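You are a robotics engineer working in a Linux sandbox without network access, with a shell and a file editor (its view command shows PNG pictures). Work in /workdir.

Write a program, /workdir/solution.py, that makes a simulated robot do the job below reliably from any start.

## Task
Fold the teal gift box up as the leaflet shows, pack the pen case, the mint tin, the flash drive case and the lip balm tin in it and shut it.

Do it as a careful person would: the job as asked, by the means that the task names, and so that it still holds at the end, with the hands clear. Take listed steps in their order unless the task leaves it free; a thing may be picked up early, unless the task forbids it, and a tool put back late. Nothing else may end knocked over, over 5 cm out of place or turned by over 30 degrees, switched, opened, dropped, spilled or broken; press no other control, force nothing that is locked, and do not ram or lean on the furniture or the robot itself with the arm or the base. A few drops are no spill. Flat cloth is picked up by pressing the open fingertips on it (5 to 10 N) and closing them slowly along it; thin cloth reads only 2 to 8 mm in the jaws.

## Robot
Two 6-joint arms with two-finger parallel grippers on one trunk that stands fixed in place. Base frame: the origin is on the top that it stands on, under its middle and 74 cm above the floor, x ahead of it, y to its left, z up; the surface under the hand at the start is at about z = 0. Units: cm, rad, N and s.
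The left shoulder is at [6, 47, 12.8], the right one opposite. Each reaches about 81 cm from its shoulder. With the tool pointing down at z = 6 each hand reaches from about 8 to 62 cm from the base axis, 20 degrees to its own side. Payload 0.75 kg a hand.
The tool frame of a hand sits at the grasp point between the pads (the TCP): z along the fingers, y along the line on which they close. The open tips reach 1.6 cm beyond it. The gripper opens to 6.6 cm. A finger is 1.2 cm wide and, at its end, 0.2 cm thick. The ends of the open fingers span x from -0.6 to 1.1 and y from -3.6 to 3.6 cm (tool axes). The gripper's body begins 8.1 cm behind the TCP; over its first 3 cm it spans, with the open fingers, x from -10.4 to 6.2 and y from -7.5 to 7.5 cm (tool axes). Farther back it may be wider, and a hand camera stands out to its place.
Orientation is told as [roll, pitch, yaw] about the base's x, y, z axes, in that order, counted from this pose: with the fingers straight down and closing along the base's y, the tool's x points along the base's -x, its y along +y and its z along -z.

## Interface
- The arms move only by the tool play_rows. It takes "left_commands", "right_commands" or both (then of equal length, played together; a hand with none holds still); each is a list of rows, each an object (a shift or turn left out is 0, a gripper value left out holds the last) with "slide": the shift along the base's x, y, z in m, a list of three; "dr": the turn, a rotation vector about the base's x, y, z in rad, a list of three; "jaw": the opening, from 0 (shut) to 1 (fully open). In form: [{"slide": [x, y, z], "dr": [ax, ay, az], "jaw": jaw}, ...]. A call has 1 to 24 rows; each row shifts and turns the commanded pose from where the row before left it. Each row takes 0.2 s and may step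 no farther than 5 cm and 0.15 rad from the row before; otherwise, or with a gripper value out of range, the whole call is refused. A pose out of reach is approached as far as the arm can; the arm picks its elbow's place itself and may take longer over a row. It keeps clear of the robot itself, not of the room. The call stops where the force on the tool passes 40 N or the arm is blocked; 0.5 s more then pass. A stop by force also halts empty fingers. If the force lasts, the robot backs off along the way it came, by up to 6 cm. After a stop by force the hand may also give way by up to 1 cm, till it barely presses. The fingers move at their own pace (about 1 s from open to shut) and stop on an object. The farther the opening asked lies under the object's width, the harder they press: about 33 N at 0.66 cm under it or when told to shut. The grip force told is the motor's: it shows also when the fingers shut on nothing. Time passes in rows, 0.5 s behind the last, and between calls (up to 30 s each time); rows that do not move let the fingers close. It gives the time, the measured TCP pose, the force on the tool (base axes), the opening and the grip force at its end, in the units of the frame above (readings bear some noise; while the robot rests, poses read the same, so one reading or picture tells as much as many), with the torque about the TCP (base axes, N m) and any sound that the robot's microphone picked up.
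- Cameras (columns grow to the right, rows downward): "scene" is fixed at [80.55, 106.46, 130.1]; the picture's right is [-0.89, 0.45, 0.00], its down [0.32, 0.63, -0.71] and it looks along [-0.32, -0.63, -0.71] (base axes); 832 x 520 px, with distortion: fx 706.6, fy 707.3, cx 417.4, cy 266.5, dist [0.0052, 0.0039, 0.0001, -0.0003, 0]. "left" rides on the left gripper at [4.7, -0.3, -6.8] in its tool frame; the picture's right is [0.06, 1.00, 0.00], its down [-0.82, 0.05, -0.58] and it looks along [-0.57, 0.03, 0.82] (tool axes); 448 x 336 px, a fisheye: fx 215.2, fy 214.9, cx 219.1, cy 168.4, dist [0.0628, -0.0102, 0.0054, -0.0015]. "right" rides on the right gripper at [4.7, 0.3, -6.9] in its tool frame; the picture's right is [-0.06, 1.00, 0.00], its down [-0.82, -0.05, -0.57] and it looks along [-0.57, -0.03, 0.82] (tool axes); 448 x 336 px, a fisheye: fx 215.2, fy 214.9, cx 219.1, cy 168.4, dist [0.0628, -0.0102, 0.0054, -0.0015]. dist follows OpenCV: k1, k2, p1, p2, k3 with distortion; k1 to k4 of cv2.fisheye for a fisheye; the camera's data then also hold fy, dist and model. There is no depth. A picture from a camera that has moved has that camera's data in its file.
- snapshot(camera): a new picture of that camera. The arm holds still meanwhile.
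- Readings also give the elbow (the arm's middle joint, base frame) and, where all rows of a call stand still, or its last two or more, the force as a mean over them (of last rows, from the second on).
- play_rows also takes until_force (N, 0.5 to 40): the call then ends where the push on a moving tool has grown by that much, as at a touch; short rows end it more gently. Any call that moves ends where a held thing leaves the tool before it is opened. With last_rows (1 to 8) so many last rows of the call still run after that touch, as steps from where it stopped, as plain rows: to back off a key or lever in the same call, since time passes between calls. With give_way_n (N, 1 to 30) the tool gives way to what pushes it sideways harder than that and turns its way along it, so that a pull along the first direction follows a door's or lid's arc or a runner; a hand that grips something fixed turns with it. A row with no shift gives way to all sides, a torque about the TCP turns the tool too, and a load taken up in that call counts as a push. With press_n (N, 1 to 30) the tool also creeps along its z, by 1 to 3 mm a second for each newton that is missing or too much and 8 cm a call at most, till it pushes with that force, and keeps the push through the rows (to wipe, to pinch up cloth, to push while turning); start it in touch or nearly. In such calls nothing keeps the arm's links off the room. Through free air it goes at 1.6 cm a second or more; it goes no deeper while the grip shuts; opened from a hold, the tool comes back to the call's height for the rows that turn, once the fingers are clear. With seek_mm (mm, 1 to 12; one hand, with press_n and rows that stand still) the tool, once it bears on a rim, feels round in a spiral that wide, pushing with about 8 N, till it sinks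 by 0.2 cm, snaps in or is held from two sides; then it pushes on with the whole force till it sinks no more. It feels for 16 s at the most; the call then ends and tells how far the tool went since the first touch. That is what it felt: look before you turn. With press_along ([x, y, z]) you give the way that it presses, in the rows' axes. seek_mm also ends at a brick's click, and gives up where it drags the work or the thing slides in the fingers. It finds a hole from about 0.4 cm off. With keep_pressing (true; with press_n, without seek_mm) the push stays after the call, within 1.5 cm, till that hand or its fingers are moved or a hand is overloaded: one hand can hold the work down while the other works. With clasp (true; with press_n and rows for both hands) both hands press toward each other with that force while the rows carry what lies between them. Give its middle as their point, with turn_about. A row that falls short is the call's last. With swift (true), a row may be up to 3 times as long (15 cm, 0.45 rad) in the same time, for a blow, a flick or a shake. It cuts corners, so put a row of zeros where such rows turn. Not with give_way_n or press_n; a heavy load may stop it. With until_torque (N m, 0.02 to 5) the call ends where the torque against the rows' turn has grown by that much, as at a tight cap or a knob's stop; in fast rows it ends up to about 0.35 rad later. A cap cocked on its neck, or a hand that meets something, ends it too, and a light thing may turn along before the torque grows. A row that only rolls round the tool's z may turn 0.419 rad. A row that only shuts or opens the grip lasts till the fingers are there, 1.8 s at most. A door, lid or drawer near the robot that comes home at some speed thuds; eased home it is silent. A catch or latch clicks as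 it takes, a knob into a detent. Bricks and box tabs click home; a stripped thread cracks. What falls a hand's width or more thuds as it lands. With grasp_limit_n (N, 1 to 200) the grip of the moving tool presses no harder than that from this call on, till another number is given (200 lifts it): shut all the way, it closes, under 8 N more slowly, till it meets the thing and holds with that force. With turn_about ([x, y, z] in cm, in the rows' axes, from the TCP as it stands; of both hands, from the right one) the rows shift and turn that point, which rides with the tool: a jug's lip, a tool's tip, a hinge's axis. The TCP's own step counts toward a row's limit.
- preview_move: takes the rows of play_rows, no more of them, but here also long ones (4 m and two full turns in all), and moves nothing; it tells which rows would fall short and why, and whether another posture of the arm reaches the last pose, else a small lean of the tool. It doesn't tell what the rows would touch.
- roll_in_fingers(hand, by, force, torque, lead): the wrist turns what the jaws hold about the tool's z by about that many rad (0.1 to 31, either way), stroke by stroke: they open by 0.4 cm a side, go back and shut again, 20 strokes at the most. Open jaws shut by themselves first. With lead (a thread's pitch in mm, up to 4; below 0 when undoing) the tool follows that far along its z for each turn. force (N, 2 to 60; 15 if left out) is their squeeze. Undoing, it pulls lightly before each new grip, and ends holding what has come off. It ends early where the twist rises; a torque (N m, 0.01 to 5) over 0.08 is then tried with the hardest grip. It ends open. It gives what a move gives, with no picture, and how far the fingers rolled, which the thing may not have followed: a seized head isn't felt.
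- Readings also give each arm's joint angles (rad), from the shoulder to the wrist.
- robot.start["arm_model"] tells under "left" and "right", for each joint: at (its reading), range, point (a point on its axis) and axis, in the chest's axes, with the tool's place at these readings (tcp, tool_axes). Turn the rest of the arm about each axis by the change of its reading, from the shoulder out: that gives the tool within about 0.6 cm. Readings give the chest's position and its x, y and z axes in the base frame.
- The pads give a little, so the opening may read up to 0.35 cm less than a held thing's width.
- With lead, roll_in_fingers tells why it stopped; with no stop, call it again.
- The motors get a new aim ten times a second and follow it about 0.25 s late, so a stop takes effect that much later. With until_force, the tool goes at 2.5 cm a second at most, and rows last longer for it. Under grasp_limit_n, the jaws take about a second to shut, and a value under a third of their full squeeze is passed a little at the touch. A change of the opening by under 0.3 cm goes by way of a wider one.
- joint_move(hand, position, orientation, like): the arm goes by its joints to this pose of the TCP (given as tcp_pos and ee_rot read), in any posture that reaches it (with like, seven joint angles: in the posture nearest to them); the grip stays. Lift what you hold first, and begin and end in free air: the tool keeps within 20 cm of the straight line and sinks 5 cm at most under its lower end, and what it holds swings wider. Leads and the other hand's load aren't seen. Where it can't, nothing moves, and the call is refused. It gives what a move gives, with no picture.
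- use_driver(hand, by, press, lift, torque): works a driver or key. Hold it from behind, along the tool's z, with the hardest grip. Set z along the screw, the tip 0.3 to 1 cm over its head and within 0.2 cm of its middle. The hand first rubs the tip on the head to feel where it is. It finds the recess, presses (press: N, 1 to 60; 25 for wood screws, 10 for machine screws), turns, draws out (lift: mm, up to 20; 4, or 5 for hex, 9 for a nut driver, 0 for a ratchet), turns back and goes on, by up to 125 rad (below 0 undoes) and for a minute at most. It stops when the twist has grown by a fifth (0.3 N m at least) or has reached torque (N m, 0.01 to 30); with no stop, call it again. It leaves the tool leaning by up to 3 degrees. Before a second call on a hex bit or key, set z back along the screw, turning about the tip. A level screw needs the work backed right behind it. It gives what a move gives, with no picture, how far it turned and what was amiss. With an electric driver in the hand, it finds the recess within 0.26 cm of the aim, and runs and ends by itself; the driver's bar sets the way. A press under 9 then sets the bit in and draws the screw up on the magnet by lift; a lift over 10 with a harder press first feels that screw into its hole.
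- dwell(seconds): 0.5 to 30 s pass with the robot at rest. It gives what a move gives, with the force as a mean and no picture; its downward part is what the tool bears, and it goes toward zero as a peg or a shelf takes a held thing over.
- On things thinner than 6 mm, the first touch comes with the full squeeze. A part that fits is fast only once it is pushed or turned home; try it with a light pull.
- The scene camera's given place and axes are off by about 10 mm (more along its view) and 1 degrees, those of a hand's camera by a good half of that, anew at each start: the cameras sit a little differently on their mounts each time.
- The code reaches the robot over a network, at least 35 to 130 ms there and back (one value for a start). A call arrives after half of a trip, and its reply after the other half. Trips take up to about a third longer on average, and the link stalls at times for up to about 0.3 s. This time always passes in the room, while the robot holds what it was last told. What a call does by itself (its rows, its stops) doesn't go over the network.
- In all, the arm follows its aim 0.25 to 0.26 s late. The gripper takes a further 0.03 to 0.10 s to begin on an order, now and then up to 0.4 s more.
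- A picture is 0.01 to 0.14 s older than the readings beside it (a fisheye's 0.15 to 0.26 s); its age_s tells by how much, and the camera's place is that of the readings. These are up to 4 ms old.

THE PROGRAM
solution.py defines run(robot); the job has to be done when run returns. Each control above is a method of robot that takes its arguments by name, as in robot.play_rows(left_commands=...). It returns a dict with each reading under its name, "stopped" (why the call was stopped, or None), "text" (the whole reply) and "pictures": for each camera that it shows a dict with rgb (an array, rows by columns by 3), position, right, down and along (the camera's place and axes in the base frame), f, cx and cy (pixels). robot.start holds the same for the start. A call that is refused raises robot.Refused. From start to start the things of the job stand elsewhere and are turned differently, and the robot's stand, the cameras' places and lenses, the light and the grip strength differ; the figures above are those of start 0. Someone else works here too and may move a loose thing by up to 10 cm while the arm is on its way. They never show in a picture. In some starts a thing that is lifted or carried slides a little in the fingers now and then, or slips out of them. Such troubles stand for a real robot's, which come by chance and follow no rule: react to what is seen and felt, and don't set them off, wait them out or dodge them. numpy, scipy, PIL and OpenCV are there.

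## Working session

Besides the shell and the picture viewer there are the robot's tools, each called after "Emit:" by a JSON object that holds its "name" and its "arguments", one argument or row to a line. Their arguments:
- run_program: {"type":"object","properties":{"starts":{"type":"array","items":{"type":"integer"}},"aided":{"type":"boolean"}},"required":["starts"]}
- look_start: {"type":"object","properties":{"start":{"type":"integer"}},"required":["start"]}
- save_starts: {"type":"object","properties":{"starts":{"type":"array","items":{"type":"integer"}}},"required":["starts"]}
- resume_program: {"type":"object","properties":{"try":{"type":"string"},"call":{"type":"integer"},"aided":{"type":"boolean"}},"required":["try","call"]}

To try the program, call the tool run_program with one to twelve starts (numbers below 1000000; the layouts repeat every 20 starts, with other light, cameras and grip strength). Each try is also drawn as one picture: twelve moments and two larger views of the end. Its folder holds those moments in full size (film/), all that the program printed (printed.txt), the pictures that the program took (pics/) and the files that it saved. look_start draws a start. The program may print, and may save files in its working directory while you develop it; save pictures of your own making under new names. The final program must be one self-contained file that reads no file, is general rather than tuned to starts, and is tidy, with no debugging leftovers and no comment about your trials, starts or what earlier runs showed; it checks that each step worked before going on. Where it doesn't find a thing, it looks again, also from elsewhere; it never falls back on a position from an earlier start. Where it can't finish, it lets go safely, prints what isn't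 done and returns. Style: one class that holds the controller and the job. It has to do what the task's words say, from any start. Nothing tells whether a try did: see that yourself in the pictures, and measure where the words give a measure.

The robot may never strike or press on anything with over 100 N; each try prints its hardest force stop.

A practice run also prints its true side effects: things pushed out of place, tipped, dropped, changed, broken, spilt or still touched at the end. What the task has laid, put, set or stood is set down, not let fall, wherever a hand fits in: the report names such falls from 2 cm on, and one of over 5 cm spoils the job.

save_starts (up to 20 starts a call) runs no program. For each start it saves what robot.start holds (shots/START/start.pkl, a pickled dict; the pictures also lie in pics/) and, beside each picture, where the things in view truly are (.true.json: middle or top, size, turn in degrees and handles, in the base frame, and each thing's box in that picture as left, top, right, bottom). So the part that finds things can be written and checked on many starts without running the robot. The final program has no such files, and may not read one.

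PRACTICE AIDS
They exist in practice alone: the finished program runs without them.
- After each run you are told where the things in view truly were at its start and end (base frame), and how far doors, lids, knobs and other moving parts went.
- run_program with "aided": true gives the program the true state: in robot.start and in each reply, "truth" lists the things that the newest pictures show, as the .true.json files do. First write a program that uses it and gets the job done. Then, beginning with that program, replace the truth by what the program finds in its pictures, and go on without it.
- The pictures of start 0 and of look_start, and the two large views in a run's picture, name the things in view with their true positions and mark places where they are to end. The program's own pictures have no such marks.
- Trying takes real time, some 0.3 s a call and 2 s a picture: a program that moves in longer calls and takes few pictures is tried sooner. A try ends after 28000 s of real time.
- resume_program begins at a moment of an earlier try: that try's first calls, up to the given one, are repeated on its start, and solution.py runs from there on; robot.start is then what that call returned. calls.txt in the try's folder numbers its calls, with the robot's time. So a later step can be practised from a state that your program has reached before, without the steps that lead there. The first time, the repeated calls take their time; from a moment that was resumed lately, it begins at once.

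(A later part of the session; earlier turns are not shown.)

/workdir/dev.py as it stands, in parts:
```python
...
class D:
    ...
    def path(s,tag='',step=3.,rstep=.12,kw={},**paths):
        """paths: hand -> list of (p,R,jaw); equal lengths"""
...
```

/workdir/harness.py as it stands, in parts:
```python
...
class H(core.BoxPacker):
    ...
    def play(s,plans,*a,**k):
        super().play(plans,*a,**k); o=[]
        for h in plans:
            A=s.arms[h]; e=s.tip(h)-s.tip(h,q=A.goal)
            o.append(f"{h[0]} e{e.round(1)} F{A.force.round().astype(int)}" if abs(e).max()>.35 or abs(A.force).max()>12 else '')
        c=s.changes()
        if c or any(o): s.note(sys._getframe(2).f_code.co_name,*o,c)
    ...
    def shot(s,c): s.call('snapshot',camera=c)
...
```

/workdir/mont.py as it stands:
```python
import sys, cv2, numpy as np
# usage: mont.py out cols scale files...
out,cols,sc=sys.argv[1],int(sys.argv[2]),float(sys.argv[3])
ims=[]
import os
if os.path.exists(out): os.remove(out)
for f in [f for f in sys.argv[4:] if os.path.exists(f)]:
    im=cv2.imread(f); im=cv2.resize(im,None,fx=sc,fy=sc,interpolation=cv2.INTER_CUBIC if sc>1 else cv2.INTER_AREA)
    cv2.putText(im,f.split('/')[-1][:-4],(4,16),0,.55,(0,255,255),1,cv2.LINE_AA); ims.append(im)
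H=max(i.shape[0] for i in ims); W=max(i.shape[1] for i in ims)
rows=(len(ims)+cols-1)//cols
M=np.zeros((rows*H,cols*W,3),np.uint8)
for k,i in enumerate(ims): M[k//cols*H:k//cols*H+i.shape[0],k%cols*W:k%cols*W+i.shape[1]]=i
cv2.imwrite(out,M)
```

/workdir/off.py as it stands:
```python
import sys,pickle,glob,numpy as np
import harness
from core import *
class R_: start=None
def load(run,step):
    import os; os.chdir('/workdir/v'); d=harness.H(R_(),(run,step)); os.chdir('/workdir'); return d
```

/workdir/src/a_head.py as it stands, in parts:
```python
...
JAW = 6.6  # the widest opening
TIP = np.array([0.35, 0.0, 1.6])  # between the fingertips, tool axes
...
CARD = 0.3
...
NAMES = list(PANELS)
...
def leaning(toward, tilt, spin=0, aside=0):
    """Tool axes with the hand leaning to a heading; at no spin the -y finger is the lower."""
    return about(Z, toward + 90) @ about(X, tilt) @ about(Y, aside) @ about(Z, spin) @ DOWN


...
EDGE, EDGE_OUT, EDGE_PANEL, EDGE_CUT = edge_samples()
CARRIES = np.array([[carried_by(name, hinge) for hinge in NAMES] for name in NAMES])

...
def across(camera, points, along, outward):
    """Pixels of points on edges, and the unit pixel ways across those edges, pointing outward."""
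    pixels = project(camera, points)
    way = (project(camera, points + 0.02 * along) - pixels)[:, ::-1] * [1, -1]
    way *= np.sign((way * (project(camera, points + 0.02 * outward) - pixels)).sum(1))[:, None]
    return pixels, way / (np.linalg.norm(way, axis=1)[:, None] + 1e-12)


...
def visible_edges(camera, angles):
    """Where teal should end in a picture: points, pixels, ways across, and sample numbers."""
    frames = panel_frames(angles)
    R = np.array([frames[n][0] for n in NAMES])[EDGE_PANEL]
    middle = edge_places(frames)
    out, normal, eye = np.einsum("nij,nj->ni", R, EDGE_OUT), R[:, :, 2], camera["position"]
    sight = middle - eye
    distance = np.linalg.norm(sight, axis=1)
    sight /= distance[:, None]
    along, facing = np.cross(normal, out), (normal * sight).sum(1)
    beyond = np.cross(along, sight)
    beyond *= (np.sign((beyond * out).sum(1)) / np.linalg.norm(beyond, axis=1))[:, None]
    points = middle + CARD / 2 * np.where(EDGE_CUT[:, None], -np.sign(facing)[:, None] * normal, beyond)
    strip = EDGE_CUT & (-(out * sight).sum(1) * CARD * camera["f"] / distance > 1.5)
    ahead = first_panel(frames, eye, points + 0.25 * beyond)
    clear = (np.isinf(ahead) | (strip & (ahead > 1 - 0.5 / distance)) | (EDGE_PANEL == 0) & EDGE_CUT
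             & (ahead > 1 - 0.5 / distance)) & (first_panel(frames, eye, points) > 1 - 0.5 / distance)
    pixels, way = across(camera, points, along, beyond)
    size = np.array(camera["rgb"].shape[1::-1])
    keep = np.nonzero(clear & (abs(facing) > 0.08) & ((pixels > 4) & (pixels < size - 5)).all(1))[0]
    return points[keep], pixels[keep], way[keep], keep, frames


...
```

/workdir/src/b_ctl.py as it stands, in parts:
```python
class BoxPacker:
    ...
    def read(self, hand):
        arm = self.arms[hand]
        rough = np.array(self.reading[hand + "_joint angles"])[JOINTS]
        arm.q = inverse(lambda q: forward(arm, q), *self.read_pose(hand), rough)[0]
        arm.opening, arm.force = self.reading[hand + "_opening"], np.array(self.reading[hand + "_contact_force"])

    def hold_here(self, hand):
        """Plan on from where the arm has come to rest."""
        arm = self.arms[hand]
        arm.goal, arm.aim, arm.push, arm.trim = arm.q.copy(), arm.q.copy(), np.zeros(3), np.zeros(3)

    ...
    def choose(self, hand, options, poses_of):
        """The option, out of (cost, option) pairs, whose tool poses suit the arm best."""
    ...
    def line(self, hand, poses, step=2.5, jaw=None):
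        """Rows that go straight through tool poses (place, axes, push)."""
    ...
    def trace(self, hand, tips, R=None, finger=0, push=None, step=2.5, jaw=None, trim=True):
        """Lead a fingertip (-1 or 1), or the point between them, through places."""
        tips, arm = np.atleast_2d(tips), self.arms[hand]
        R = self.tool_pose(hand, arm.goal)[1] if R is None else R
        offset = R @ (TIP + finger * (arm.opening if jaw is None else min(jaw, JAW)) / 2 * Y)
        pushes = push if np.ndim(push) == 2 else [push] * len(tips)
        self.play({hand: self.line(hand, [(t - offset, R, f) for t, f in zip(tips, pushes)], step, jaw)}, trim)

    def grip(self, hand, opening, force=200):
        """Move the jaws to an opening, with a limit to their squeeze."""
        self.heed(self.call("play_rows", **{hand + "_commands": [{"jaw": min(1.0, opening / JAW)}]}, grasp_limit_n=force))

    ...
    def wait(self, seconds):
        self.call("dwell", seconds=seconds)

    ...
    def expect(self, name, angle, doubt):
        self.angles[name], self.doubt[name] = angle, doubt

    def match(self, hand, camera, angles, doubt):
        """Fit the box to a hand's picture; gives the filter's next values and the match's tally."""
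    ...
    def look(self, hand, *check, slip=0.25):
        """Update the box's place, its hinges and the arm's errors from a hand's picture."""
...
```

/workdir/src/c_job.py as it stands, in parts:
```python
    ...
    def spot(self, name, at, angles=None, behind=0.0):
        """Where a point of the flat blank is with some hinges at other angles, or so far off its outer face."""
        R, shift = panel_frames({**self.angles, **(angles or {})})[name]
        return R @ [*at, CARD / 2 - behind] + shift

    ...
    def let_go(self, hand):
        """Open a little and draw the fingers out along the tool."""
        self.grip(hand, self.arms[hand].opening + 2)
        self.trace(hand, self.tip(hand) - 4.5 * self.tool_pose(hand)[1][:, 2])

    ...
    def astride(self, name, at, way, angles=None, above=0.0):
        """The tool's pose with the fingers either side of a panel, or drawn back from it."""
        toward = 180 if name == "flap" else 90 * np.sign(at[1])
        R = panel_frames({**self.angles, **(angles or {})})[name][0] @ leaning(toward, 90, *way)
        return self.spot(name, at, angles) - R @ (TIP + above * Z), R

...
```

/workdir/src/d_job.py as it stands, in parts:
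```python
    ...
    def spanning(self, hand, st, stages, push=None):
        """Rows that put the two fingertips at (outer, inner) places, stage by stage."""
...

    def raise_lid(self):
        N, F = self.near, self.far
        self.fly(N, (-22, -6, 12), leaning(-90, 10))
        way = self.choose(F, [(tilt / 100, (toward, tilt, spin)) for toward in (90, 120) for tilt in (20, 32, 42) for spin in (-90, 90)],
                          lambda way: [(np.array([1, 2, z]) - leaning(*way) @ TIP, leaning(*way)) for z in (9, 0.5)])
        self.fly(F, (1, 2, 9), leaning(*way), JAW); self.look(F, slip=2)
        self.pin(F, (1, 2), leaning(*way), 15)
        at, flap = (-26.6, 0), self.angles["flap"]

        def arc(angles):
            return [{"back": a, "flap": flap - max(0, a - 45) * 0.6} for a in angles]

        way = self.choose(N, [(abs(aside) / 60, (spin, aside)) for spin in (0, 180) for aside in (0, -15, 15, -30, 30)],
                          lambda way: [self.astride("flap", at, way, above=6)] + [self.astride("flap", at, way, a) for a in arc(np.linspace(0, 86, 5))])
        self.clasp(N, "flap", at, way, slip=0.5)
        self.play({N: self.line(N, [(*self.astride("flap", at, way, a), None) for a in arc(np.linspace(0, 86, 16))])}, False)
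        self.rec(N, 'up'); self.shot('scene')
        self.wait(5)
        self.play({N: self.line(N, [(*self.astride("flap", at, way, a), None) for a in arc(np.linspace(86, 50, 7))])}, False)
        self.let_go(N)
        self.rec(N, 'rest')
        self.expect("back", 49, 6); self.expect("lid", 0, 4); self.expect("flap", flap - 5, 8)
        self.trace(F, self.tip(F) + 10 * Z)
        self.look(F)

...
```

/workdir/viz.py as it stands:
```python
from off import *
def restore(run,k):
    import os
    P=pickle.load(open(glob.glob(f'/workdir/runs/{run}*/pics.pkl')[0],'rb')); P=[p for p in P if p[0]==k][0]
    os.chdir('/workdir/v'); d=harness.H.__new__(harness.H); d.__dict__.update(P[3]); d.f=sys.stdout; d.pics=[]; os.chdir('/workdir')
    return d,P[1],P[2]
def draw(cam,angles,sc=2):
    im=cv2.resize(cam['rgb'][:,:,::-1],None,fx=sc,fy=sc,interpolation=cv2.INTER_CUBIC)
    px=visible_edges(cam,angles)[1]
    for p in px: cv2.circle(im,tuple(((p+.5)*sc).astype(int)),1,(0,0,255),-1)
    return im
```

View /workdir/v/a.png

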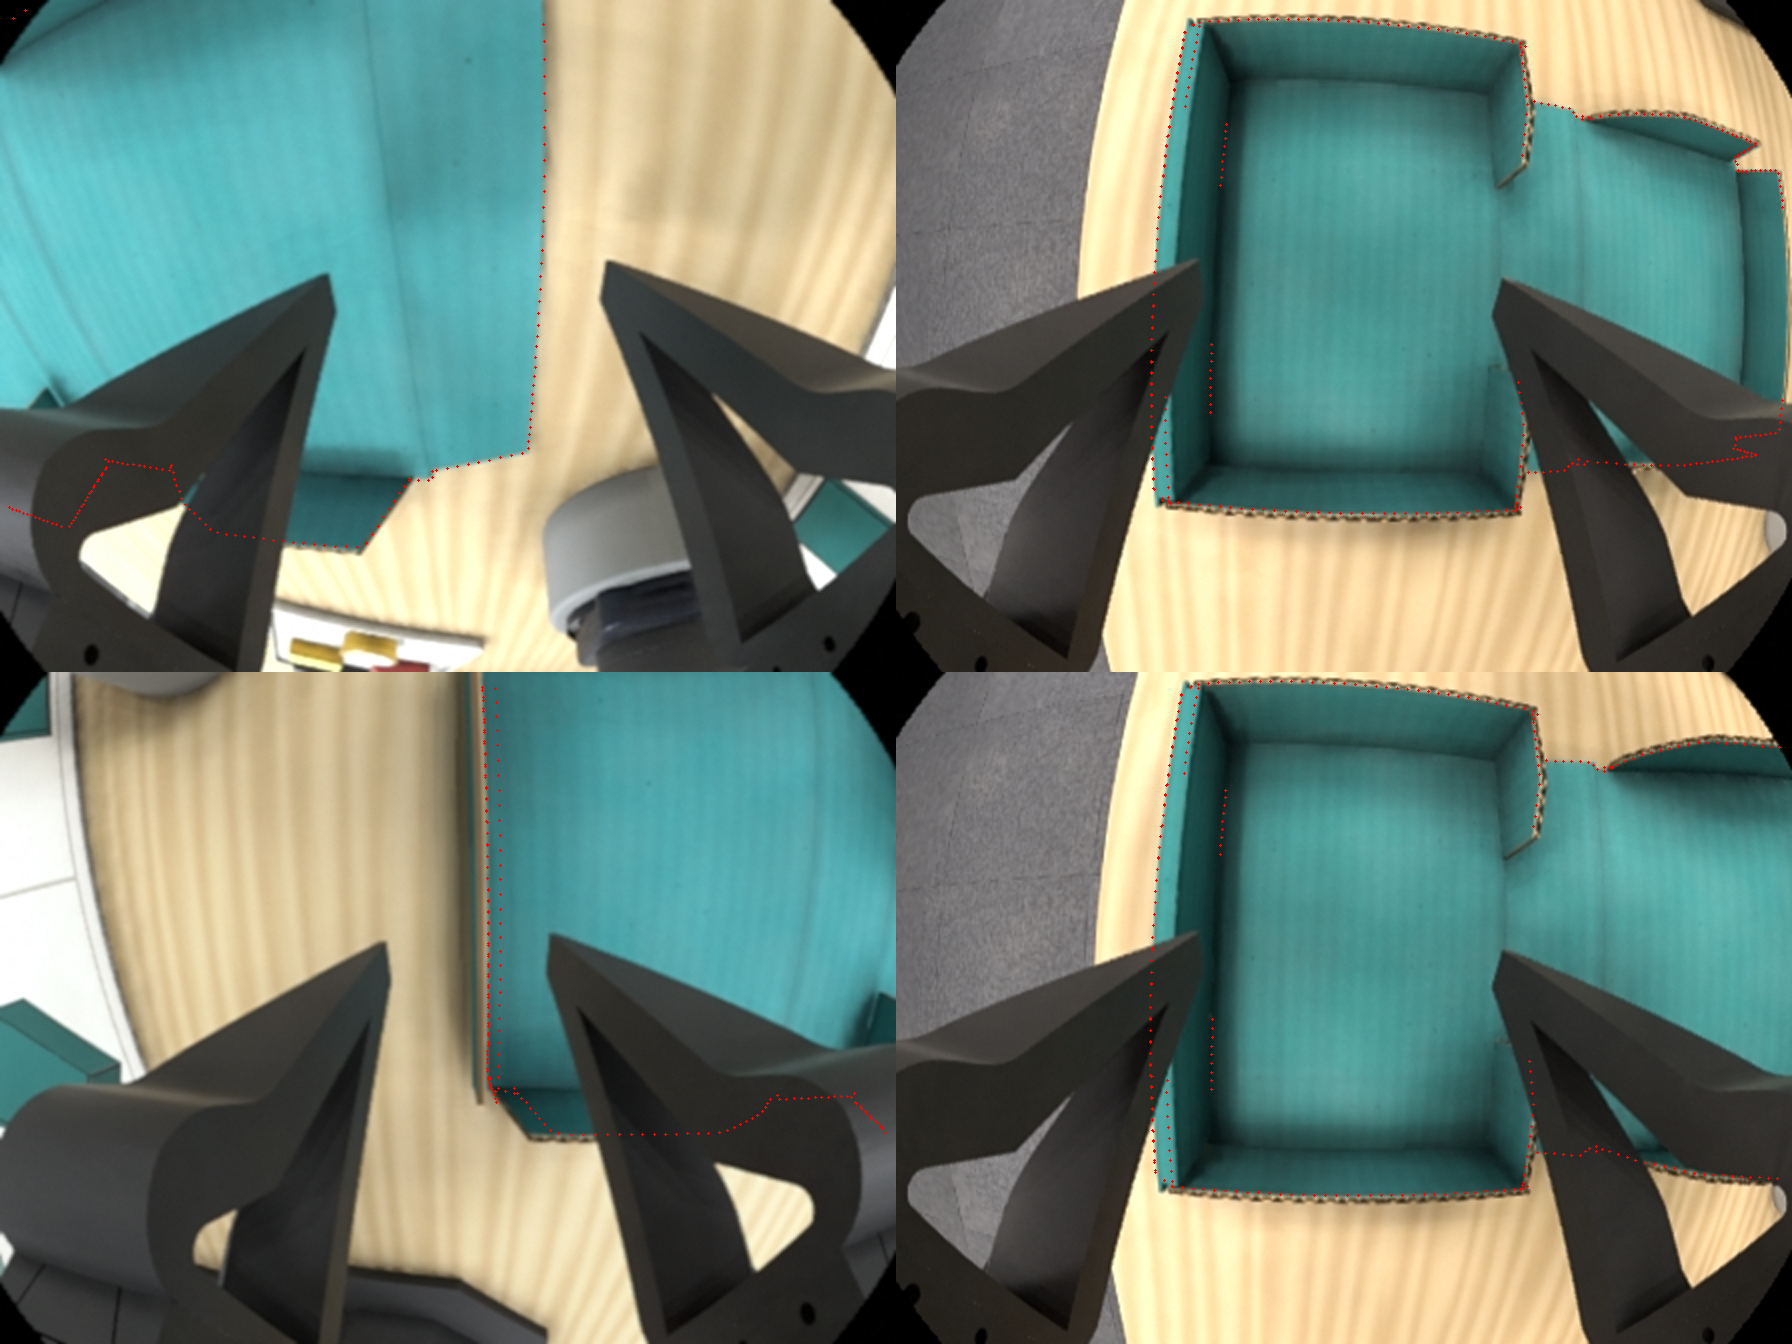

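```bash
cd /workdir; python - <<'E'
import re
s=open('src/a_head.py').read()
s=s.replace("""    pixels, way = across(camera, points, along, beyond)
    size""","""    clear &= ~(ROLLED_IN & (angles["front"] + angles["top"] > 130))
    pixels, way = across(camera, points, along, beyond)
    size""")
s=s.replace("""CARRIES = np""","""ROLLED_IN = (EDGE_PANEL == 0) & EDGE_CUT | np.array([name.startswith("front ear") for name in NAMES])[EDGE_PANEL]
CARRIES = np""")
open('src/a_head.py','w').write(s)
s=open('src/d_job.py').read()
i=s.index("    def raise_lid"); j=s.index("    STEPS")
s=s[:i]+'''    def hold_rim(self):
        """Hold the box down by the top of its far side wall, out of the lid's way."""
        F, at = self.far, np.array([3, 8.7, 4.4])
        way = self.choose(F, [(abs(tilt - 48) / 15, (90, tilt, -90)) for tilt in (36, 42, 48)],
                          lambda way: [(at + z * Z - leaning(*way) @ TIP, leaning(*way)) for z in (5, 0)])
        R = leaning(*way)
        self.fly(F, at + (0, -3, 6), R, JAW)
        self.look(F, slip=2)
        self.trace(F, [at + z * Z for z in (2, 1.2, 0.7, 0.2)], R, step=0.8, trim=False, jaw=5)
        self.rec(F, 'pin', self.tip(F))
        self.hold_here(F)
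        self.play({F: [(self.arms[F].goal, -f * Z, None) for f in (8, 16)]})
        self.rec(F, 'pin', self.tip(F))

    def raise_lid(self):
        N, F = self.near, self.far
        for n, a in (('front', 89.5), ('top', 79), ('inner', 100), ('front ear+', 90), ('front ear-', 90)):
            self.expect(n, a, 0.3)
        self.fly(N, (-22, -6, 12), leaning(-90, 10))
        self.hold_rim()
        at, flap = (-26.6, 3), self.angles["flap"]

        def arc(angles):
            return [{"back": a, "flap": flap - max(0, a - 45) * 0.6} for a in angles]

        way = self.choose(N, [(abs(aside) / 60, (spin, aside)) for spin in (0, 180) for aside in (0, -15, 15, -30, 30)],
                          lambda way: [self.astride("flap", at, way, above=6)] + [self.astride("flap", at, way, a) for a in arc(np.linspace(0, 86, 5))])
        p, R = self.astride("flap", at, way)
        self.fly(N, (-19, 0, 10), R, JAW)
        self.look(N, slip=0.5)
        self.trace(N, self.spot("flap", at) + 5 * Z, R, jaw=3.5)
        self.play({N: self.line(N, [(*self.astride("flap", at, way, above=a), None) for a in (3.5, 1, 0)], 1.2)})
        self.grip(N, 0)
        self.rec(N, 'clasp')
        for part in (np.linspace(0, 45, 8), np.linspace(45, 70, 5), np.linspace(70, 86, 4)):
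            self.play({N: self.line(N, [(*self.astride("flap", at, way, a), None) for a in arc(part)])}, False)
            self.rec(N, 'up')
        self.shot('scene')
        self.wait(5)
        self.play({N: self.line(N, [(*self.astride("flap", at, way, a), None) for a in arc(np.linspace(86, 50, 7))])}, False)
        self.let_go(N)
        self.rec(N, 'rest')
        self.expect("back", 49, 6); self.expect("lid", 5, 5); self.expect("flap", flap - 5, 8)
        self.trace(F, self.tip(F) + (0, -3, 6))
        self.look(F)

    def shut(self):
        N, F = self.near, self.far
        self.hold_rim()

        def poses(way, stages, behind=CARD / 2):
            out = []
            for back, lid in stages:
                R = leaning(180, 25 - lid / 5, *way)
                out.append((self.spot("lid", (-23.2, 2.5), {"back": back, "lid": lid}, behind + 0.3) - R @ TIP, R))
            return out

        way = self.choose(N, [(abs(aside) / 40, (spin, aside)) for spin in (-90, 90) for aside in (0, -12, 12)],
                          lambda way: poses(way, [(45, 0), (70, 0), (90, 5), (90, 45), (90, 88)]))
        p, R = poses(way, [(self.angles["back"], self.angles["lid"])], 2.5)[0]
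        self.fly(N, p + R @ TIP - X, R, 5, 21)
        self.shot(N)
        go = lambda stages, push=None: (self.play({N: self.line(N, [(*q, push) for q in poses(way, stages)], 1.2)}, False), self.rec(N, stages[-1]))
        go([(b, 3) for b in np.linspace(self.angles["back"], 90, 7)])
        go([(90, a) for a in (10, 20, 30, 40)]); self.shot(F)
        self.trace(F, self.tip(F) + (0, 5, 4)); self.rec(F, 'off')
        for a in (50, 60, 68, 74, 80, 85, 89):
            go([(90, a)], -3 * Z)
            if a in (60, 74, 85): self.shot(F)
        go([(90, 92)], -14 * Z); self.wait(10); self.rec(N, 'held'); self.shot(F)
        self.trace(N, self.tip(N) + 8 * Z, step=0.6); self.rec(N, 'off'); self.wait(10); self.rec(N, 'later')

'''+s[j:]
open('src/d_job.py','w').write(s)
E
cat > solution.py <<'E'
import sys; sys.path.insert(0,'/workdir')
import harness
def run(robot): harness.go(robot, frm=('052_start0','raise_lid'))
E
cat > v/chk.py <<'E'
import sys; sys.path.insert(0,'/workdir')
from viz import *
for k in (432,452,456):
    d,h,cam=restore('052_start0',k)
    ang={**d.angles,**d.tang}
    f=d.match(h,cam,ang,dict.fromkeys(NAMES,1.5)); print(f.tally,f.astray)
E
python v/chk.py
```

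```text
(np.int64(199), np.int64(215)) set()
(np.int64(172), np.int64(183)) set()
(np.int64(107), np.int64(188)) {'side+', 'back ear+'}
```

Emit:
{"name": "resume_program", "arguments": {
  "try": "052_start0",
  "call": 427,
  "aided": true
}}

```text
start 0: the program ran to its end; ended at 888 s after 58 calls; force stops 1, the hardest at 40 N; side effects: none; picture: runs/053_start0/film.png
truly, at the start (base frame, cm): teal gift box middle [30.0, -12.0, 0.2], turned 90.0 degrees; pen case middle [23.4, 33.9, 1.4], turned -22.0 degrees; teal gift box inside top [29.8, -12.0, 0.3], turned 90.0 degrees; mint tin middle [16.7, 28.5, 1.3], turned -22.0 degrees; flash drive case middle [24.7, 25.4, 1.4], turned -22.0 degrees; lip balm tin middle [17.9, 19.8, 1.4], turned -22.0 degrees; teal gift box left front ear middle [39.7, -24.0, 0.2], turned to -0.0 degrees (shut 90.0, open 0.0); teal gift box left side middle [30.0, -24.0, 0.2], turned to 0.0 degrees (shut 90.0, open 0.0); teal gift box left back ear middle [20.5, -24.0, 0.2], turned to 0.0 degrees (shut 90.0, open 0.0); gift tray middle [20.5, 26.5, 0.6], turned -22.0 degrees; teal gift box front wall middle [39.5, -12.0, 0.2], turned to -0.0 degrees (shut 90.0, open 0.0); teal gift box wall top middle [42.2, -12.0, 0.2], turned to -0.0 degrees (shut 90.0, open 0.0); teal gift box inner wall middle [44.8, -12.0, 0.2], turned to 0.0 degrees (shut 90.0, open 0.0); teal gift box left lid wing middle [11.1, -23.0, 0.2], turned to 0.0 degrees (shut 90.0, open 0.0); teal gift box back wall middle [20.4, -12.0, 0.2], turned to -0.0 degrees (shut 90.0, open 0.0)
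truly, at the end (base frame, cm): teal gift box middle [45.8, -8.7, 0.2], turned 100.0 degrees; pen case middle [23.4, 33.9, 1.4], turned -22.0 degrees; teal gift box inside top [45.7, -8.7, 0.3], turned 100.0 degrees; mint tin middle [16.7, 28.5, 1.3], turned -22.0 degrees; flash drive case middle [24.7, 25.4, 1.4], turned -22.0 degrees; lip balm tin middle [17.9, 19.8, 1.4], turned -22.0 degrees; teal gift box right lid wing middle [35.6, -1.4, 10.7], turned to 96.3 degrees (shut 90.0, open 0.0); teal gift box lid flap middle [37.2, -10.2, 16.9], turned to 93.8 degrees (shut 90.0, open 0.0); teal gift box right back ear middle [37.9, -2.9, 2.6], turned to 90.3 degrees (shut 90.0, open 0.0); teal gift box right side middle [44.1, 0.9, 2.5], turned to 88.6 degrees (shut 90.0, open 0.0); teal gift box lid middle [35.5, -10.5, 10.4], turned to 38.6 degrees (shut 90.0, open 0.0); teal gift box back wall middle [37.3, -10.2, 1.9], turned to 49.2 degrees (shut 90.0, open 0.0); teal gift box left lid wing middle [38.9, -19.1, 10.7], turned to 95.3 degrees (shut 90.0, open 0.0); teal gift box wall top middle [52.6, -7.4, 4.9], turned to 78.9 degrees (shut 90.0, open 0.0); teal gift box inner wall middle [52.2, -7.5, 2.7], turned to 100.1 degrees (shut 90.0, open 0.0); teal gift box front wall middle [52.9, -7.4, 2.5], turned to 89.5 degrees (shut 90.0, open 0.0)
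truly, parts that move: teal gift box left front ear turns from 90 (shut) to 0 (open) degrees: -0 at the start, -0 to -0 on the way, -0 at the end; teal gift box left side turns from 90 (shut) to 0 (open) degrees: 0 at the start, 0 to 88.8 on the way, 88.7 at the end; teal gift box left back ear turns from 90 (shut) to 0 (open) degrees: 0 at the start, 0 to 90.1 on the way, 90.1 at the end; teal gift box front wall turns from 90 (shut) to 0 (open) degrees: -0 at the start, -0 to 89.5 on the way, 89.5 at the end; teal gift box wall top turns from 90 (shut) to 0 (open) degrees: -0 at the start, -0 to 78.9 on the way, 78.9 at the end; teal gift box inner wall turns from 90 (shut) to 0 (open) degrees: 0 at the start, 0 to 100.2 on the way, 100.1 at the end; teal gift box left lid wing turns from 90 (shut) to 0 (open) degrees: 0 at the start, 0 to 95.4 on the way, 95.3 at the end; teal gift box back wall turns from 90 (shut) to 0 (open) degrees: -0 at the start, -0 to 90.6 on the way, 49.2 at the end
```

```bash
cd /workdir; S=raise W=200 ./L
```

```text
## runs/053_start0
427 ===== raise_lid 794.4
429 choose 1.0 (90, 48, -90)
432 look l  201/213 d [-0.35  0.11 -0.02] flap=98~3(97) 
433 pin [3.1  8.57 4.87] [ 0.1 -0.1  0.3] [ 1. -2.  4.] 5.0 
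434 pin [3.07 8.64 4.83] [-0.   0.1 -0. ] [ 3. -3. 18.] 5.0 
435 choose -0.04 (0, 15)
436 raise_lid  box[36.3, -14.2, 0.4, 90.0, 2]
438 look r  125/150 d [-0.1  -0.15 -0.18] flap=100~2(97) 
441 clasp [0.1 0.1 0.1] [1. 0. 2.] 0.21 flap=99
442 go  back=36 lid=11 flap=95
442 up [ 0.2  0.3 -0.1] [-5. -3. -2.] 0.2 
443 go  back=61 flap=81 box[36.3, -14.2, 0.4, 90.0, 1]
443 up [ 0.1  0.2 -0.1] [-6. -2. -3.] 0.2 
444 go  back=78 lid=10 flap=71 box[36.3, -14.2, 0.5, 91.0, 2]
444 up [ 0.   0.3 -0.1] [-8. -3. -2.] 0.2 
446 wait lid=9
449 rest [0.1 0.4 0.1] [-5. -4. -0.] 2.16 
450 raise_lid  box[36.1, -13.9, 0.2, 90.0, 0]
452 look l  157/165 d [ 0.23 -0.28  0.04] back=35~3(35) 
452 ===== shut 834.9
453 choose 1.0 (90, 48, -90)
454 hold_rim  back=35
456 look l  189/197 d [0.   0.04 0.04] back=34~3(35) lid=1~5(-0) 
457 pin [3.06 8.7  4.99] [0.1 0.  0.4] [ 0. -1.  5.] 4.98 
458 pin [3.1  8.79 4.96] [ 0.   0.1 -0. ] [ 5. -5. 18.] 4.99 
459 choose 0.7 (-90, 12)
462 shut  box[36.1, -13.9, 0.7, 90.0, 3]
464 shut  lid=6 box[36.1, -13.9, 0.8, 90.0, 4]
464 (np.float64(90.0), 3) [0.1 0.1 0. ] [-3. -4. -1.] 4.99 
465 shut  lid=42
465 (90, 40) [0.  0.1 0.2] [-6. -5. -0.] 4.99 
467 shut  back=90 lid=33 box[37.6, -11.4, 0.1, 98.0, 0]
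467 off [ 0.  -0.   0.1] [ 5. -6. -1.] 4.98 
468 shut  lid=44
468 (90, 50) [ 0.1  0.1 -0. ] [-5. -4.  0.] 4.98 
469 shut  lid=54
469 (90, 60) [0.  0.1 0.1] [-6. -4.  0.] 4.98 
471 shut  lid=63 box[37.8, -11.5, 0.2, 98.0, 0]
471 (90, 68) [-0.  0.  0.] [-3. -4. -0.] 4.98 
472 shut  lid=70
472 (90, 74) [-0.1 -0.1  0.1] [-6. -4.  2.] 4.98 
474 (90, 80) [-0.   0.   0.9] [-8. -5. 11.] 4.99 
475 (90, 85) [0.2 0.3 1.9] [-10.  -6.  18.] 4.99 
477 (90, 89) [0.4 0.5 2.7] [-12. -10.  21.] 4.99 
478 (90, 92) [0.4 0.4 3.2] [-6. -3. 37.] 4.91 
479   TXT ['stopped (right hand): the force on the tool passed its limit at 40 N (the readings are from after the stop); the commanded pose is now the measured one']
479 held [0.4 0.5 3.4] [2. 1. 2.] 4.87 
481 off [1.1 1.5 5.9] [-1.  1. -4.] 4.87 
482 later [1.1 1.6 6.3] [ 1.  1. -0.] 4.87 
482 ===== end 887.7
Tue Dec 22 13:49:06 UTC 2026
```

```bash
cd /workdir; ls runs/053_start0/*.png; python mont.py v/a.png 3 1.2 runs/053_start0/p4{45,61,66,70,73,76}*.png
```

```text
runs/053_start0/film.png
runs/053_start0/p432l.png
runs/053_start0/p438r.png
runs/053_start0/p445s.png
runs/053_start0/p452l.png
runs/053_start0/p456l.png
runs/053_start0/p463r.png
runs/053_start0/p466l.png
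runs/053_start0/p470l.png
runs/053_start0/p473l.png
runs/053_start0/p476l.png
runs/053_start0/p480l.png
runs/053_start0/p483l.png
runs/053_start0/p484r.png
runs/053_start0/p485s.png
```

View /workdir/v/a.png

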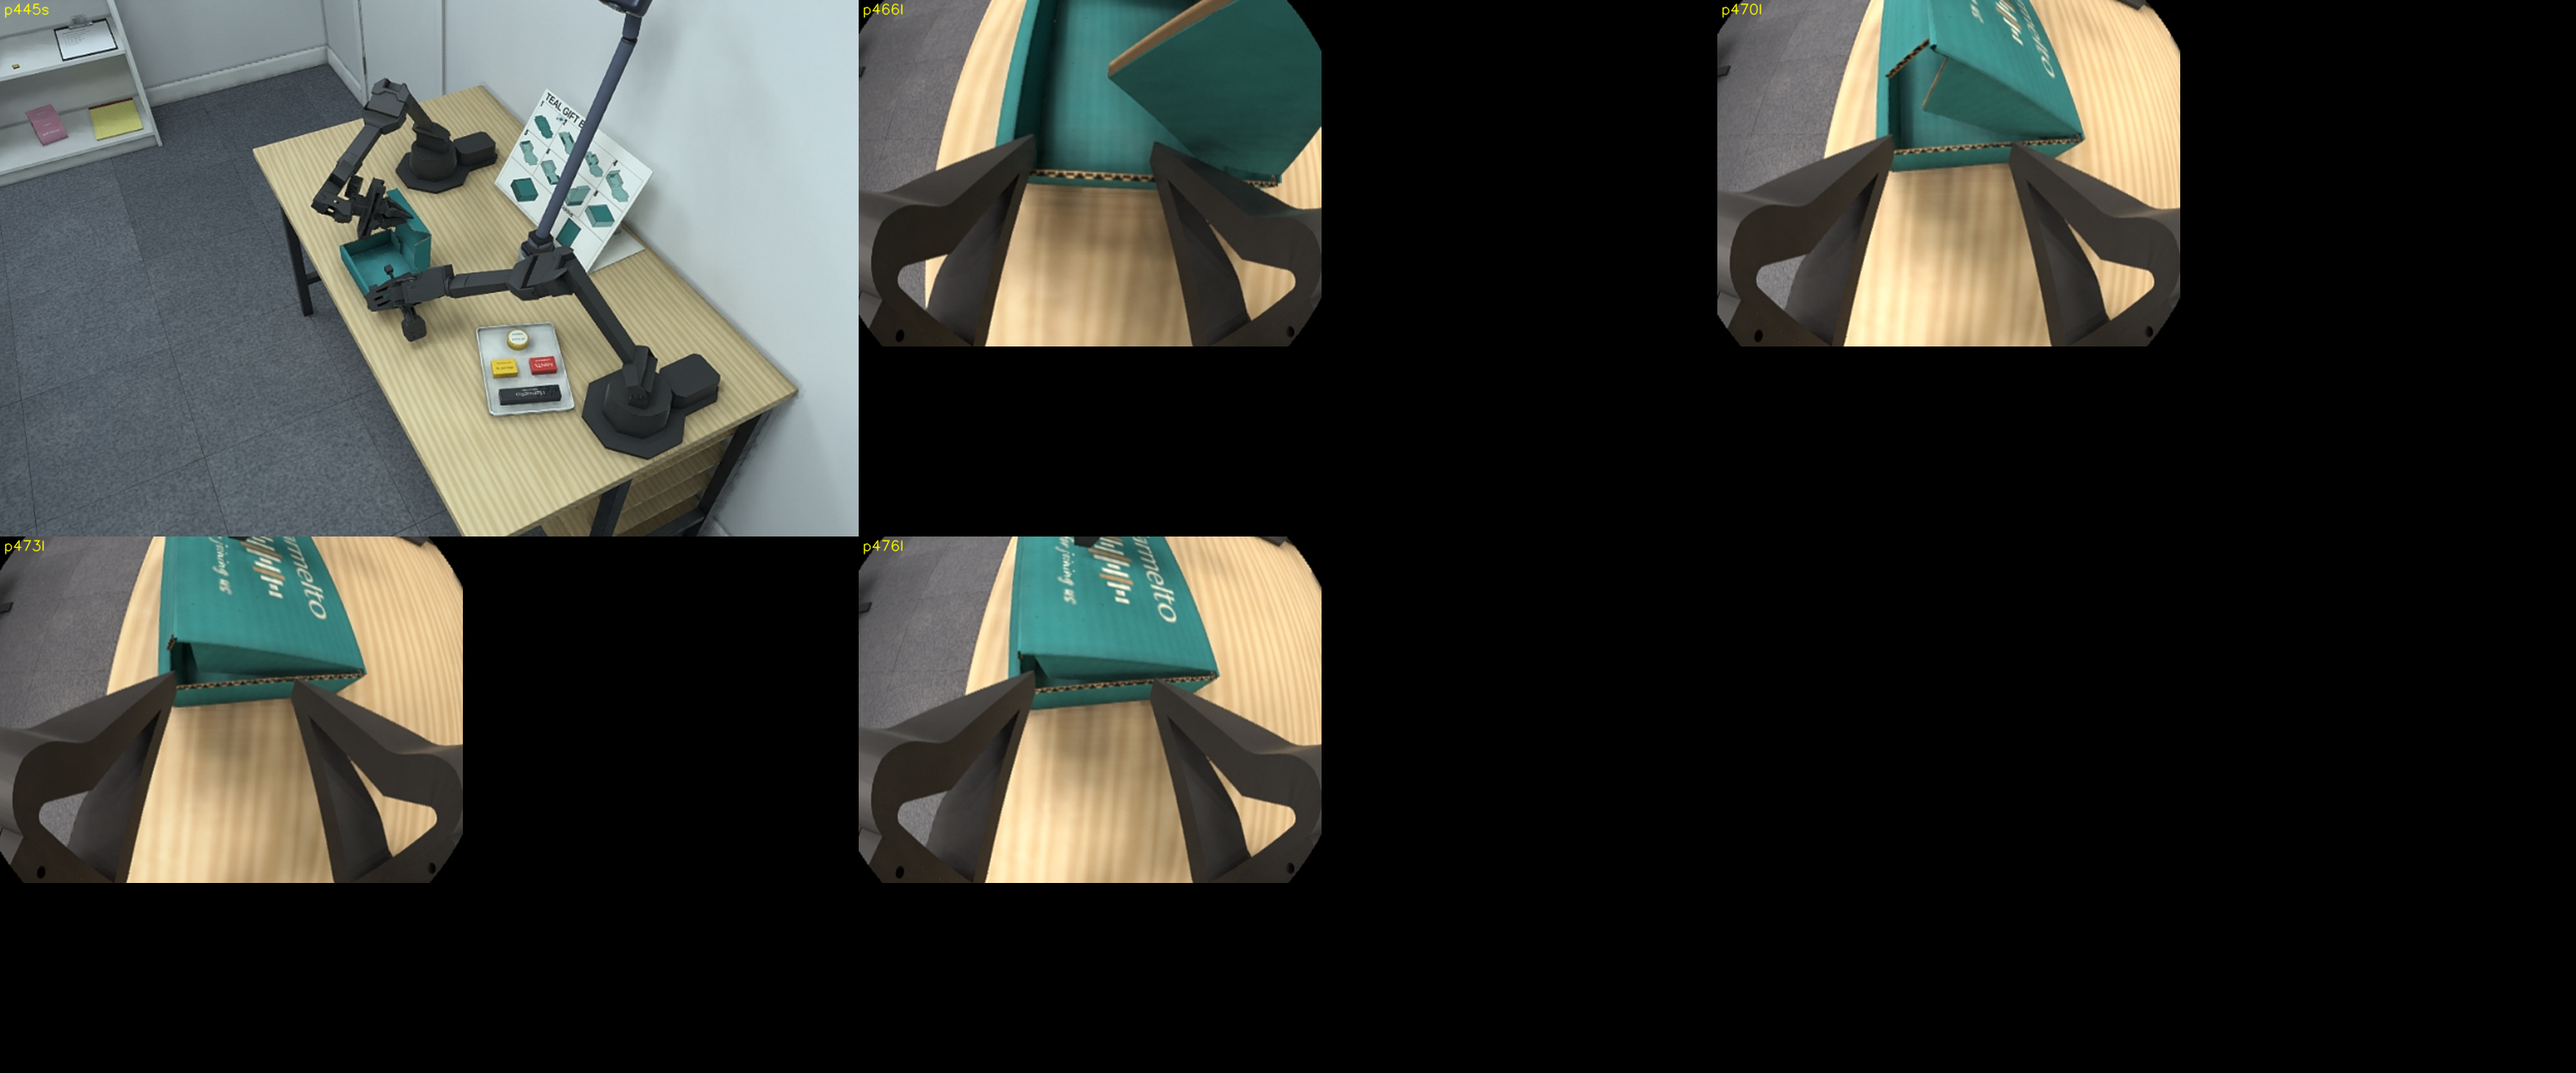

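```bash
cd /workdir; python - <<'E'
s=open('src/d_job.py').read()
s=s.replace("-f * Z, None) for f in (8, 16)]})\n        self.rec(F, 'pin'","f * np.array([0, -0.2, -1]), None) for f in (8, 16)]})\n        self.rec(F, 'pin'")
i=s.index("        self.trace(F, self.tip(F) + (0, 5, 4))"); j=s.index("    STEPS")
s=s[:i]+'''        self.trace(F, [self.tip(F) + (0, 0.3, 1.5), self.tip(F) + (0, 5, 5)], step=1); self.rec(F, 'off')
        for b, a in ((88, 52), (84, 64), (82, 74), (82, 80), (84, 82), (87, 84), (90, 86), (90, 89)):
            go([(b, a)], -3 * Z)
            if a in (74, 82, 89): self.shot(F)
            if self.arms[N].force[2] > 18: break
        go([(90, 90)], -12 * Z); self.wait(10); self.rec(N, 'held'); self.shot(F)
        self.trace(N, self.tip(N) + 8 * Z, step=0.6); self.rec(N, 'off'); self.wait(10); self.rec(N, 'later')

'''+s[j:]
open('src/d_job.py','w').write(s)
E
```

```text
(no output)
```

Emit:
{"name": "resume_program", "arguments": {
  "try": "052_start0",
  "call": 427,
  "aided": true
}}

```text
start 0: the program ran to its end; ended at 874 s after 53 calls; force stops 1, the hardest at 41 N; side effects: gift box lid is still touched; picture: runs/054_start0/film.png
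truly, at the start (base frame, cm): teal gift box middle [30.0, -12.0, 0.2], turned 90.0 degrees; pen case middle [23.4, 33.9, 1.4], turned -22.0 degrees; teal gift box inside top [29.8, -12.0, 0.3], turned 90.0 degrees; mint tin middle [16.7, 28.5, 1.3], turned -22.0 degrees; flash drive case middle [24.7, 25.4, 1.4], turned -22.0 degrees; lip balm tin middle [17.9, 19.8, 1.4], turned -22.0 degrees; teal gift box left front ear middle [39.7, -24.0, 0.2], turned to -0.0 degrees (shut 90.0, open 0.0); teal gift box left side middle [30.0, -24.0, 0.2], turned to 0.0 degrees (shut 90.0, open 0.0); teal gift box left back ear middle [20.5, -24.0, 0.2], turned to 0.0 degrees (shut 90.0, open 0.0); gift tray middle [20.5, 26.5, 0.6], turned -22.0 degrees; teal gift box front wall middle [39.5, -12.0, 0.2], turned to -0.0 degrees (shut 90.0, open 0.0); teal gift box wall top middle [42.2, -12.0, 0.2], turned to -0.0 degrees (shut 90.0, open 0.0); teal gift box inner wall middle [44.8, -12.0, 0.2], turned to 0.0 degrees (shut 90.0, open 0.0); teal gift box left lid wing middle [11.1, -23.0, 0.2], turned to 0.0 degrees (shut 90.0, open 0.0); teal gift box back wall middle [20.4, -12.0, 0.2], turned to -0.0 degrees (shut 90.0, open 0.0)
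truly, at the end (base frame, cm): teal gift box middle [37.9, -13.3, 0.2], turned 90.0 degrees; pen case middle [23.4, 33.9, 1.4], turned -22.0 degrees; mint tin middle [16.7, 28.5, 1.3], turned -22.0 degrees; flash drive case middle [24.7, 25.4, 1.4], turned -22.0 degrees; lip balm tin middle [17.9, 19.8, 1.4], turned -22.0 degrees; teal gift box lid middle [37.2, -13.3, 6.9], turned to 71.9 degrees (shut 90.0, open 0.0); teal gift box lid flap middle [44.0, -13.4, 7.0], turned to 93.2 degrees (shut 90.0, open 0.0); teal gift box right lid wing middle [38.0, -4.3, 5.3], turned to 96.4 degrees (shut 90.0, open 0.0); teal gift box wall top middle [44.8, -13.4, 4.9], turned to 79.5 degrees (shut 90.0, open 0.0); teal gift box inner wall middle [44.4, -13.4, 2.7], turned to 99.4 degrees (shut 90.0, open 0.0); teal gift box right side middle [38.0, -3.6, 2.5], turned to 88.6 degrees (shut 90.0, open 0.0); teal gift box front wall middle [45.1, -13.4, 2.5], turned to 89.5 degrees (shut 90.0, open 0.0); teal gift box back wall middle [30.8, -13.3, 2.5], turned to 90.5 degrees (shut 90.0, open 0.0); teal gift box left lid wing middle [38.0, -22.4, 5.3], turned to 95.3 degrees (shut 90.0, open 0.0); teal gift box right back ear middle [31.2, -6.3, 2.6], turned to 90.4 degrees (shut 90.0, open 0.0); teal gift box left side middle [37.9, -23.1, 2.5], turned to 88.7 degrees (shut 90.0, open 0.0)
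truly, parts that move: teal gift box left front ear turns from 90 (shut) to 0 (open) degrees: -0 at the start, -0 to -0 on the way, -0 at the end; teal gift box left side turns from 90 (shut) to 0 (open) degrees: 0 at the start, 0 to 88.8 on the way, 88.7 at the end; teal gift box left back ear turns from 90 (shut) to 0 (open) degrees: 0 at the start, 0 to 89.2 on the way, 89.2 at the end; teal gift box front wall turns from 90 (shut) to 0 (open) degrees: -0 at the start, -0 to 89.5 on the way, 89.5 at the end; teal gift box wall top turns from 90 (shut) to 0 (open) degrees: -0 at the start, -0 to 79.5 on the way, 79.5 at the end; teal gift box inner wall turns from 90 (shut) to 0 (open) degrees: 0 at the start, 0 to 100.2 on the way, 99.4 at the end; teal gift box left lid wing turns from 90 (shut) to 0 (open) degrees: 0 at the start, 0 to 95.4 on the way, 95.3 at the end; teal gift box back wall turns from 90 (shut) to 0 (open) degrees: -0 at the start, -0 to 90.6 on the way, 90.5 at the end
```

```bash
cd /workdir; S=shut W=200 ./L
```

```text
## runs/054_start0
452 ===== shut 835.7
453 choose 1.0 (90, 48, -90)
456 look l  164/169 d [-0.01  0.05  0.03] back=34~3(36) lid=4~5(0) w+=27~8(96) 
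457 pin [3.13 8.62 4.94] [ 0.1 -0.1  0.3] [ 1. -0.  4.] 4.98 
458 pin [3.12 8.62 4.92] [-0.  0. -0.] [ 6. -4. 19.] 4.98 
459 choose 0.7 (-90, 12)
464 shut  back=90 lid=7
464 (np.float64(90.0), 3) [0.1 0.2 0.1] [-4. -5. -1.] 5.02 
465 shut  lid=42
465 (90, 40) [-0.   0.3  0.2] [-6. -4. -1.] 5.02 
467 shut  lid=40 box[36.4, -14.1, 0.1, 91.0, 0]
467 off [ 0.  -0.1 -0.1] [ 6. -6. -3.] 5.01 
468 shut  lid=50
468 (88, 52) [-0.   0.  -0.2] [-4. -3.  1.] 5.01 
469 shut  lid=57
469 (84, 64) [0. 0. 0.] [-4. -5.  0.] 5.02 
470 shut  lid=65
470 (82, 74) [ 0.   0.1 -0. ] [-3. -4.  2.] 5.01 
472 shut  lid=70
472 (82, 80) [-0.1  0.   0.1] [-3. -3.  2.] 5.01 
473 (84, 82) [-0.1  0.1  0.6] [-7. -5.  7.] 5.02 
475 (87, 84) [-0.1  0.3  1.5] [-9. -6. 16.] 5.01 
476 (90, 86) [0.1 0.6 2.5] [-13.  -7.  22.] 5.01 
477   TXT ['stopped in row 1 (right hand): the force on the tool passed its limit at 41 N (the readings are from after the stop); the commanded pose is now the measured one']
477 TROUBLE a move ended early (stopped in row 1 (right hand): the force on the tool passed its limit at 41 N (the readings are from after the stop); the commanded pose is now the measured one)
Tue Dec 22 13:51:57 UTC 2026
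```

```bash
cd /workdir; python - <<'E'
s=open('src/d_job.py').read()
i=s.index("    def shut"); j=s.index("    STEPS")
s=s[:i]+'''    def shut(self):
        N, F = self.near, self.far
        self.hold_rim()
        v = 2.5

        def behind(back, lid):
            """Where the rear fingertip pushes the lid."""
            angles = {"back": back, "lid": lid}
            if back + lid < 90:
                return self.spot("lid", (-25.2, v), angles) - (0.2, 0, 2.8)
            return self.spot("lid", (-22.4, v), angles, 0.2)

        def pose(tip, tilt, way):
            R = leaning(0, tilt, *way)
            return tip - R @ (TIP - (1 if way[0] else -1) * JAW / 2 * Y), R

        stages = [(b, 0, 0) for b in np.linspace(self.angles["back"], 90, 7)] + [(90, a, a / 3) for a in (10, 20, 30, 40)]
        way = self.choose(N, [(abs(aside) / 40, (spin, aside)) for spin in (0, 180) for aside in (0, -12, 12)],
                          lambda way: [pose(behind(b, a), t, way) for b, a, t in stages[::3] + [(90, 70, 25), (90, 90, 0)]])
        st = SimpleNamespace(out=X, axes=lambda tilt: leaning(0, tilt, *way))
        p, R = pose(behind(self.angles["back"], self.angles["lid"]) - 1.5 * X, 0, way)
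        self.fly(N, p + R @ TIP, R, JAW, 21)
        self.play({N: self.line(N, [(*pose(behind(b, a), t, way), None) for b, a, t in stages], 1.2)}, False)
        self.rec(N, 'half')
        self.trace(F, [self.tip(F) + (0, 0.3, 1.5), self.tip(F) + (0, 5, 5)], step=1); self.rec(F, 'off')
        self.play({N: self.line(N, [(*pose(behind(90, a), a / 3, way), -2 * Z) for a in (48, 55, 61)], 1.2)}, False)
        self.rec(N, 61)
        for lid, flap in ((62, 95), (63, 110), (68, 110), (73, 108), (77, 104)):
            outer = self.spot("flap", (-27.6, v), {"back": 90, "lid": lid, "flap": flap}, 0.15)
            self.play({N: self.spanning(N, st, [(outer, behind(90, lid))], -3 * Z)}, False)
            self.rec(N, lid, flap)
            if lid in (63, 73): self.shot(F)
        for lid, tilt in ((79, 20), (82, 5), (86, -10), (89, -15)):
            p, R = pose(behind(90, lid), tilt, way)
            self.play({N: self.line(N, [(p, R, -4 * Z)], 0.8, JAW)}, False)
            self.rec(N, lid)
            if self.arms[N].force[2] > 18: break
        self.play({N: self.line(N, [(p, R, -14 * Z)], 0.8, JAW)}, False)
        self.wait(10); self.rec(N, 'held'); self.shot(F)
        self.trace(N, self.tip(N) + 8 * Z, step=0.6); self.rec(N, 'off'); self.wait(10); self.rec(N, 'later')

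'''+s[j:]
open('src/d_job.py','w').write(s)
E
```

```text
(no output)
```

Emit:
{"name": "resume_program", "arguments": {
  "try": "052_start0",
  "call": 427,
  "aided": true
}}

```text
start 0: the program ran to its end; ended at 894 s after 56 calls; force stops 0; side effects: gift box lid is still touched; picture: runs/055_start0/film.png
truly, at the start (base frame, cm): teal gift box middle [30.0, -12.0, 0.2], turned 90.0 degrees; pen case middle [23.4, 33.9, 1.4], turned -22.0 degrees; teal gift box inside top [29.8, -12.0, 0.3], turned 90.0 degrees; mint tin middle [16.7, 28.5, 1.3], turned -22.0 degrees; flash drive case middle [24.7, 25.4, 1.4], turned -22.0 degrees; lip balm tin middle [17.9, 19.8, 1.4], turned -22.0 degrees; teal gift box left front ear middle [39.7, -24.0, 0.2], turned to -0.0 degrees (shut 90.0, open 0.0); teal gift box left side middle [30.0, -24.0, 0.2], turned to 0.0 degrees (shut 90.0, open 0.0); teal gift box left back ear middle [20.5, -24.0, 0.2], turned to 0.0 degrees (shut 90.0, open 0.0); gift tray middle [20.5, 26.5, 0.6], turned -22.0 degrees; teal gift box front wall middle [39.5, -12.0, 0.2], turned to -0.0 degrees (shut 90.0, open 0.0); teal gift box wall top middle [42.2, -12.0, 0.2], turned to -0.0 degrees (shut 90.0, open 0.0); teal gift box inner wall middle [44.8, -12.0, 0.2], turned to 0.0 degrees (shut 90.0, open 0.0); teal gift box left lid wing middle [11.1, -23.0, 0.2], turned to 0.0 degrees (shut 90.0, open 0.0); teal gift box back wall middle [20.4, -12.0, 0.2], turned to -0.0 degrees (shut 90.0, open 0.0)
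truly, at the end (base frame, cm): teal gift box middle [41.7, -14.0, 0.2], turned 83.0 degrees; pen case middle [23.4, 33.9, 1.4], turned -22.0 degrees; teal gift box inside top [41.6, -14.0, 0.3], turned 83.0 degrees; mint tin middle [16.7, 28.5, 1.3], turned -22.0 degrees; flash drive case middle [24.7, 25.4, 1.4], turned -22.0 degrees; lip balm tin middle [17.9, 19.8, 1.4], turned -22.0 degrees; teal gift box lid flap middle [42.0, -14.1, 13.9], turned to 97.0 degrees (shut 90.0, open 0.0); teal gift box right lid wing middle [39.4, -4.7, 9.1], turned to 96.3 degrees (shut 90.0, open 0.0); teal gift box lid middle [36.7, -13.4, 9.9], turned to 58.9 degrees (shut 90.0, open 0.0); teal gift box right side middle [42.9, -4.4, 2.5], turned to 89.5 degrees (shut 90.0, open 0.0); teal gift box right back ear middle [35.7, -6.2, 2.5], turned to 88.4 degrees (shut 90.0, open 0.0); teal gift box wall top middle [48.5, -14.9, 4.9], turned to 78.9 degrees (shut 90.0, open 0.0); teal gift box inner wall middle [48.1, -14.8, 2.7], turned to 100.0 degrees (shut 90.0, open 0.0); teal gift box front wall middle [48.8, -14.9, 2.5], turned to 89.5 degrees (shut 90.0, open 0.0); teal gift box back wall middle [33.7, -13.0, 2.3], turned to 67.4 degrees (shut 90.0, open 0.0); teal gift box right front ear middle [49.3, -8.2, 2.5], turned to 89.6 degrees (shut 90.0, open 0.0)
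truly, parts that move: teal gift box left front ear turns from 90 (shut) to 0 (open) degrees: -0 at the start, -0 to -0 on the way, -0 at the end; teal gift box left side turns from 90 (shut) to 0 (open) degrees: 0 at the start, 0 to 88.8 on the way, 88.7 at the end; teal gift box left back ear turns from 90 (shut) to 0 (open) degrees: 0 at the start, 0 to 89.2 on the way, 88 at the end; teal gift box front wall turns from 90 (shut) to 0 (open) degrees: -0 at the start, -0 to 89.5 on the way, 89.5 at the end; teal gift box wall top turns from 90 (shut) to 0 (open) degrees: -0 at the start, -0 to 79 on the way, 78.9 at the end; teal gift box inner wall turns from 90 (shut) to 0 (open) degrees: 0 at the start, 0 to 100.1 on the way, 100 at the end; teal gift box left lid wing turns from 90 (shut) to 0 (open) degrees: 0 at the start, 0 to 95.4 on the way, 95.3 at the end; teal gift box back wall turns from 90 (shut) to 0 (open) degrees: -0 at the start, -0 to 90.6 on the way, 67.4 at the end
```

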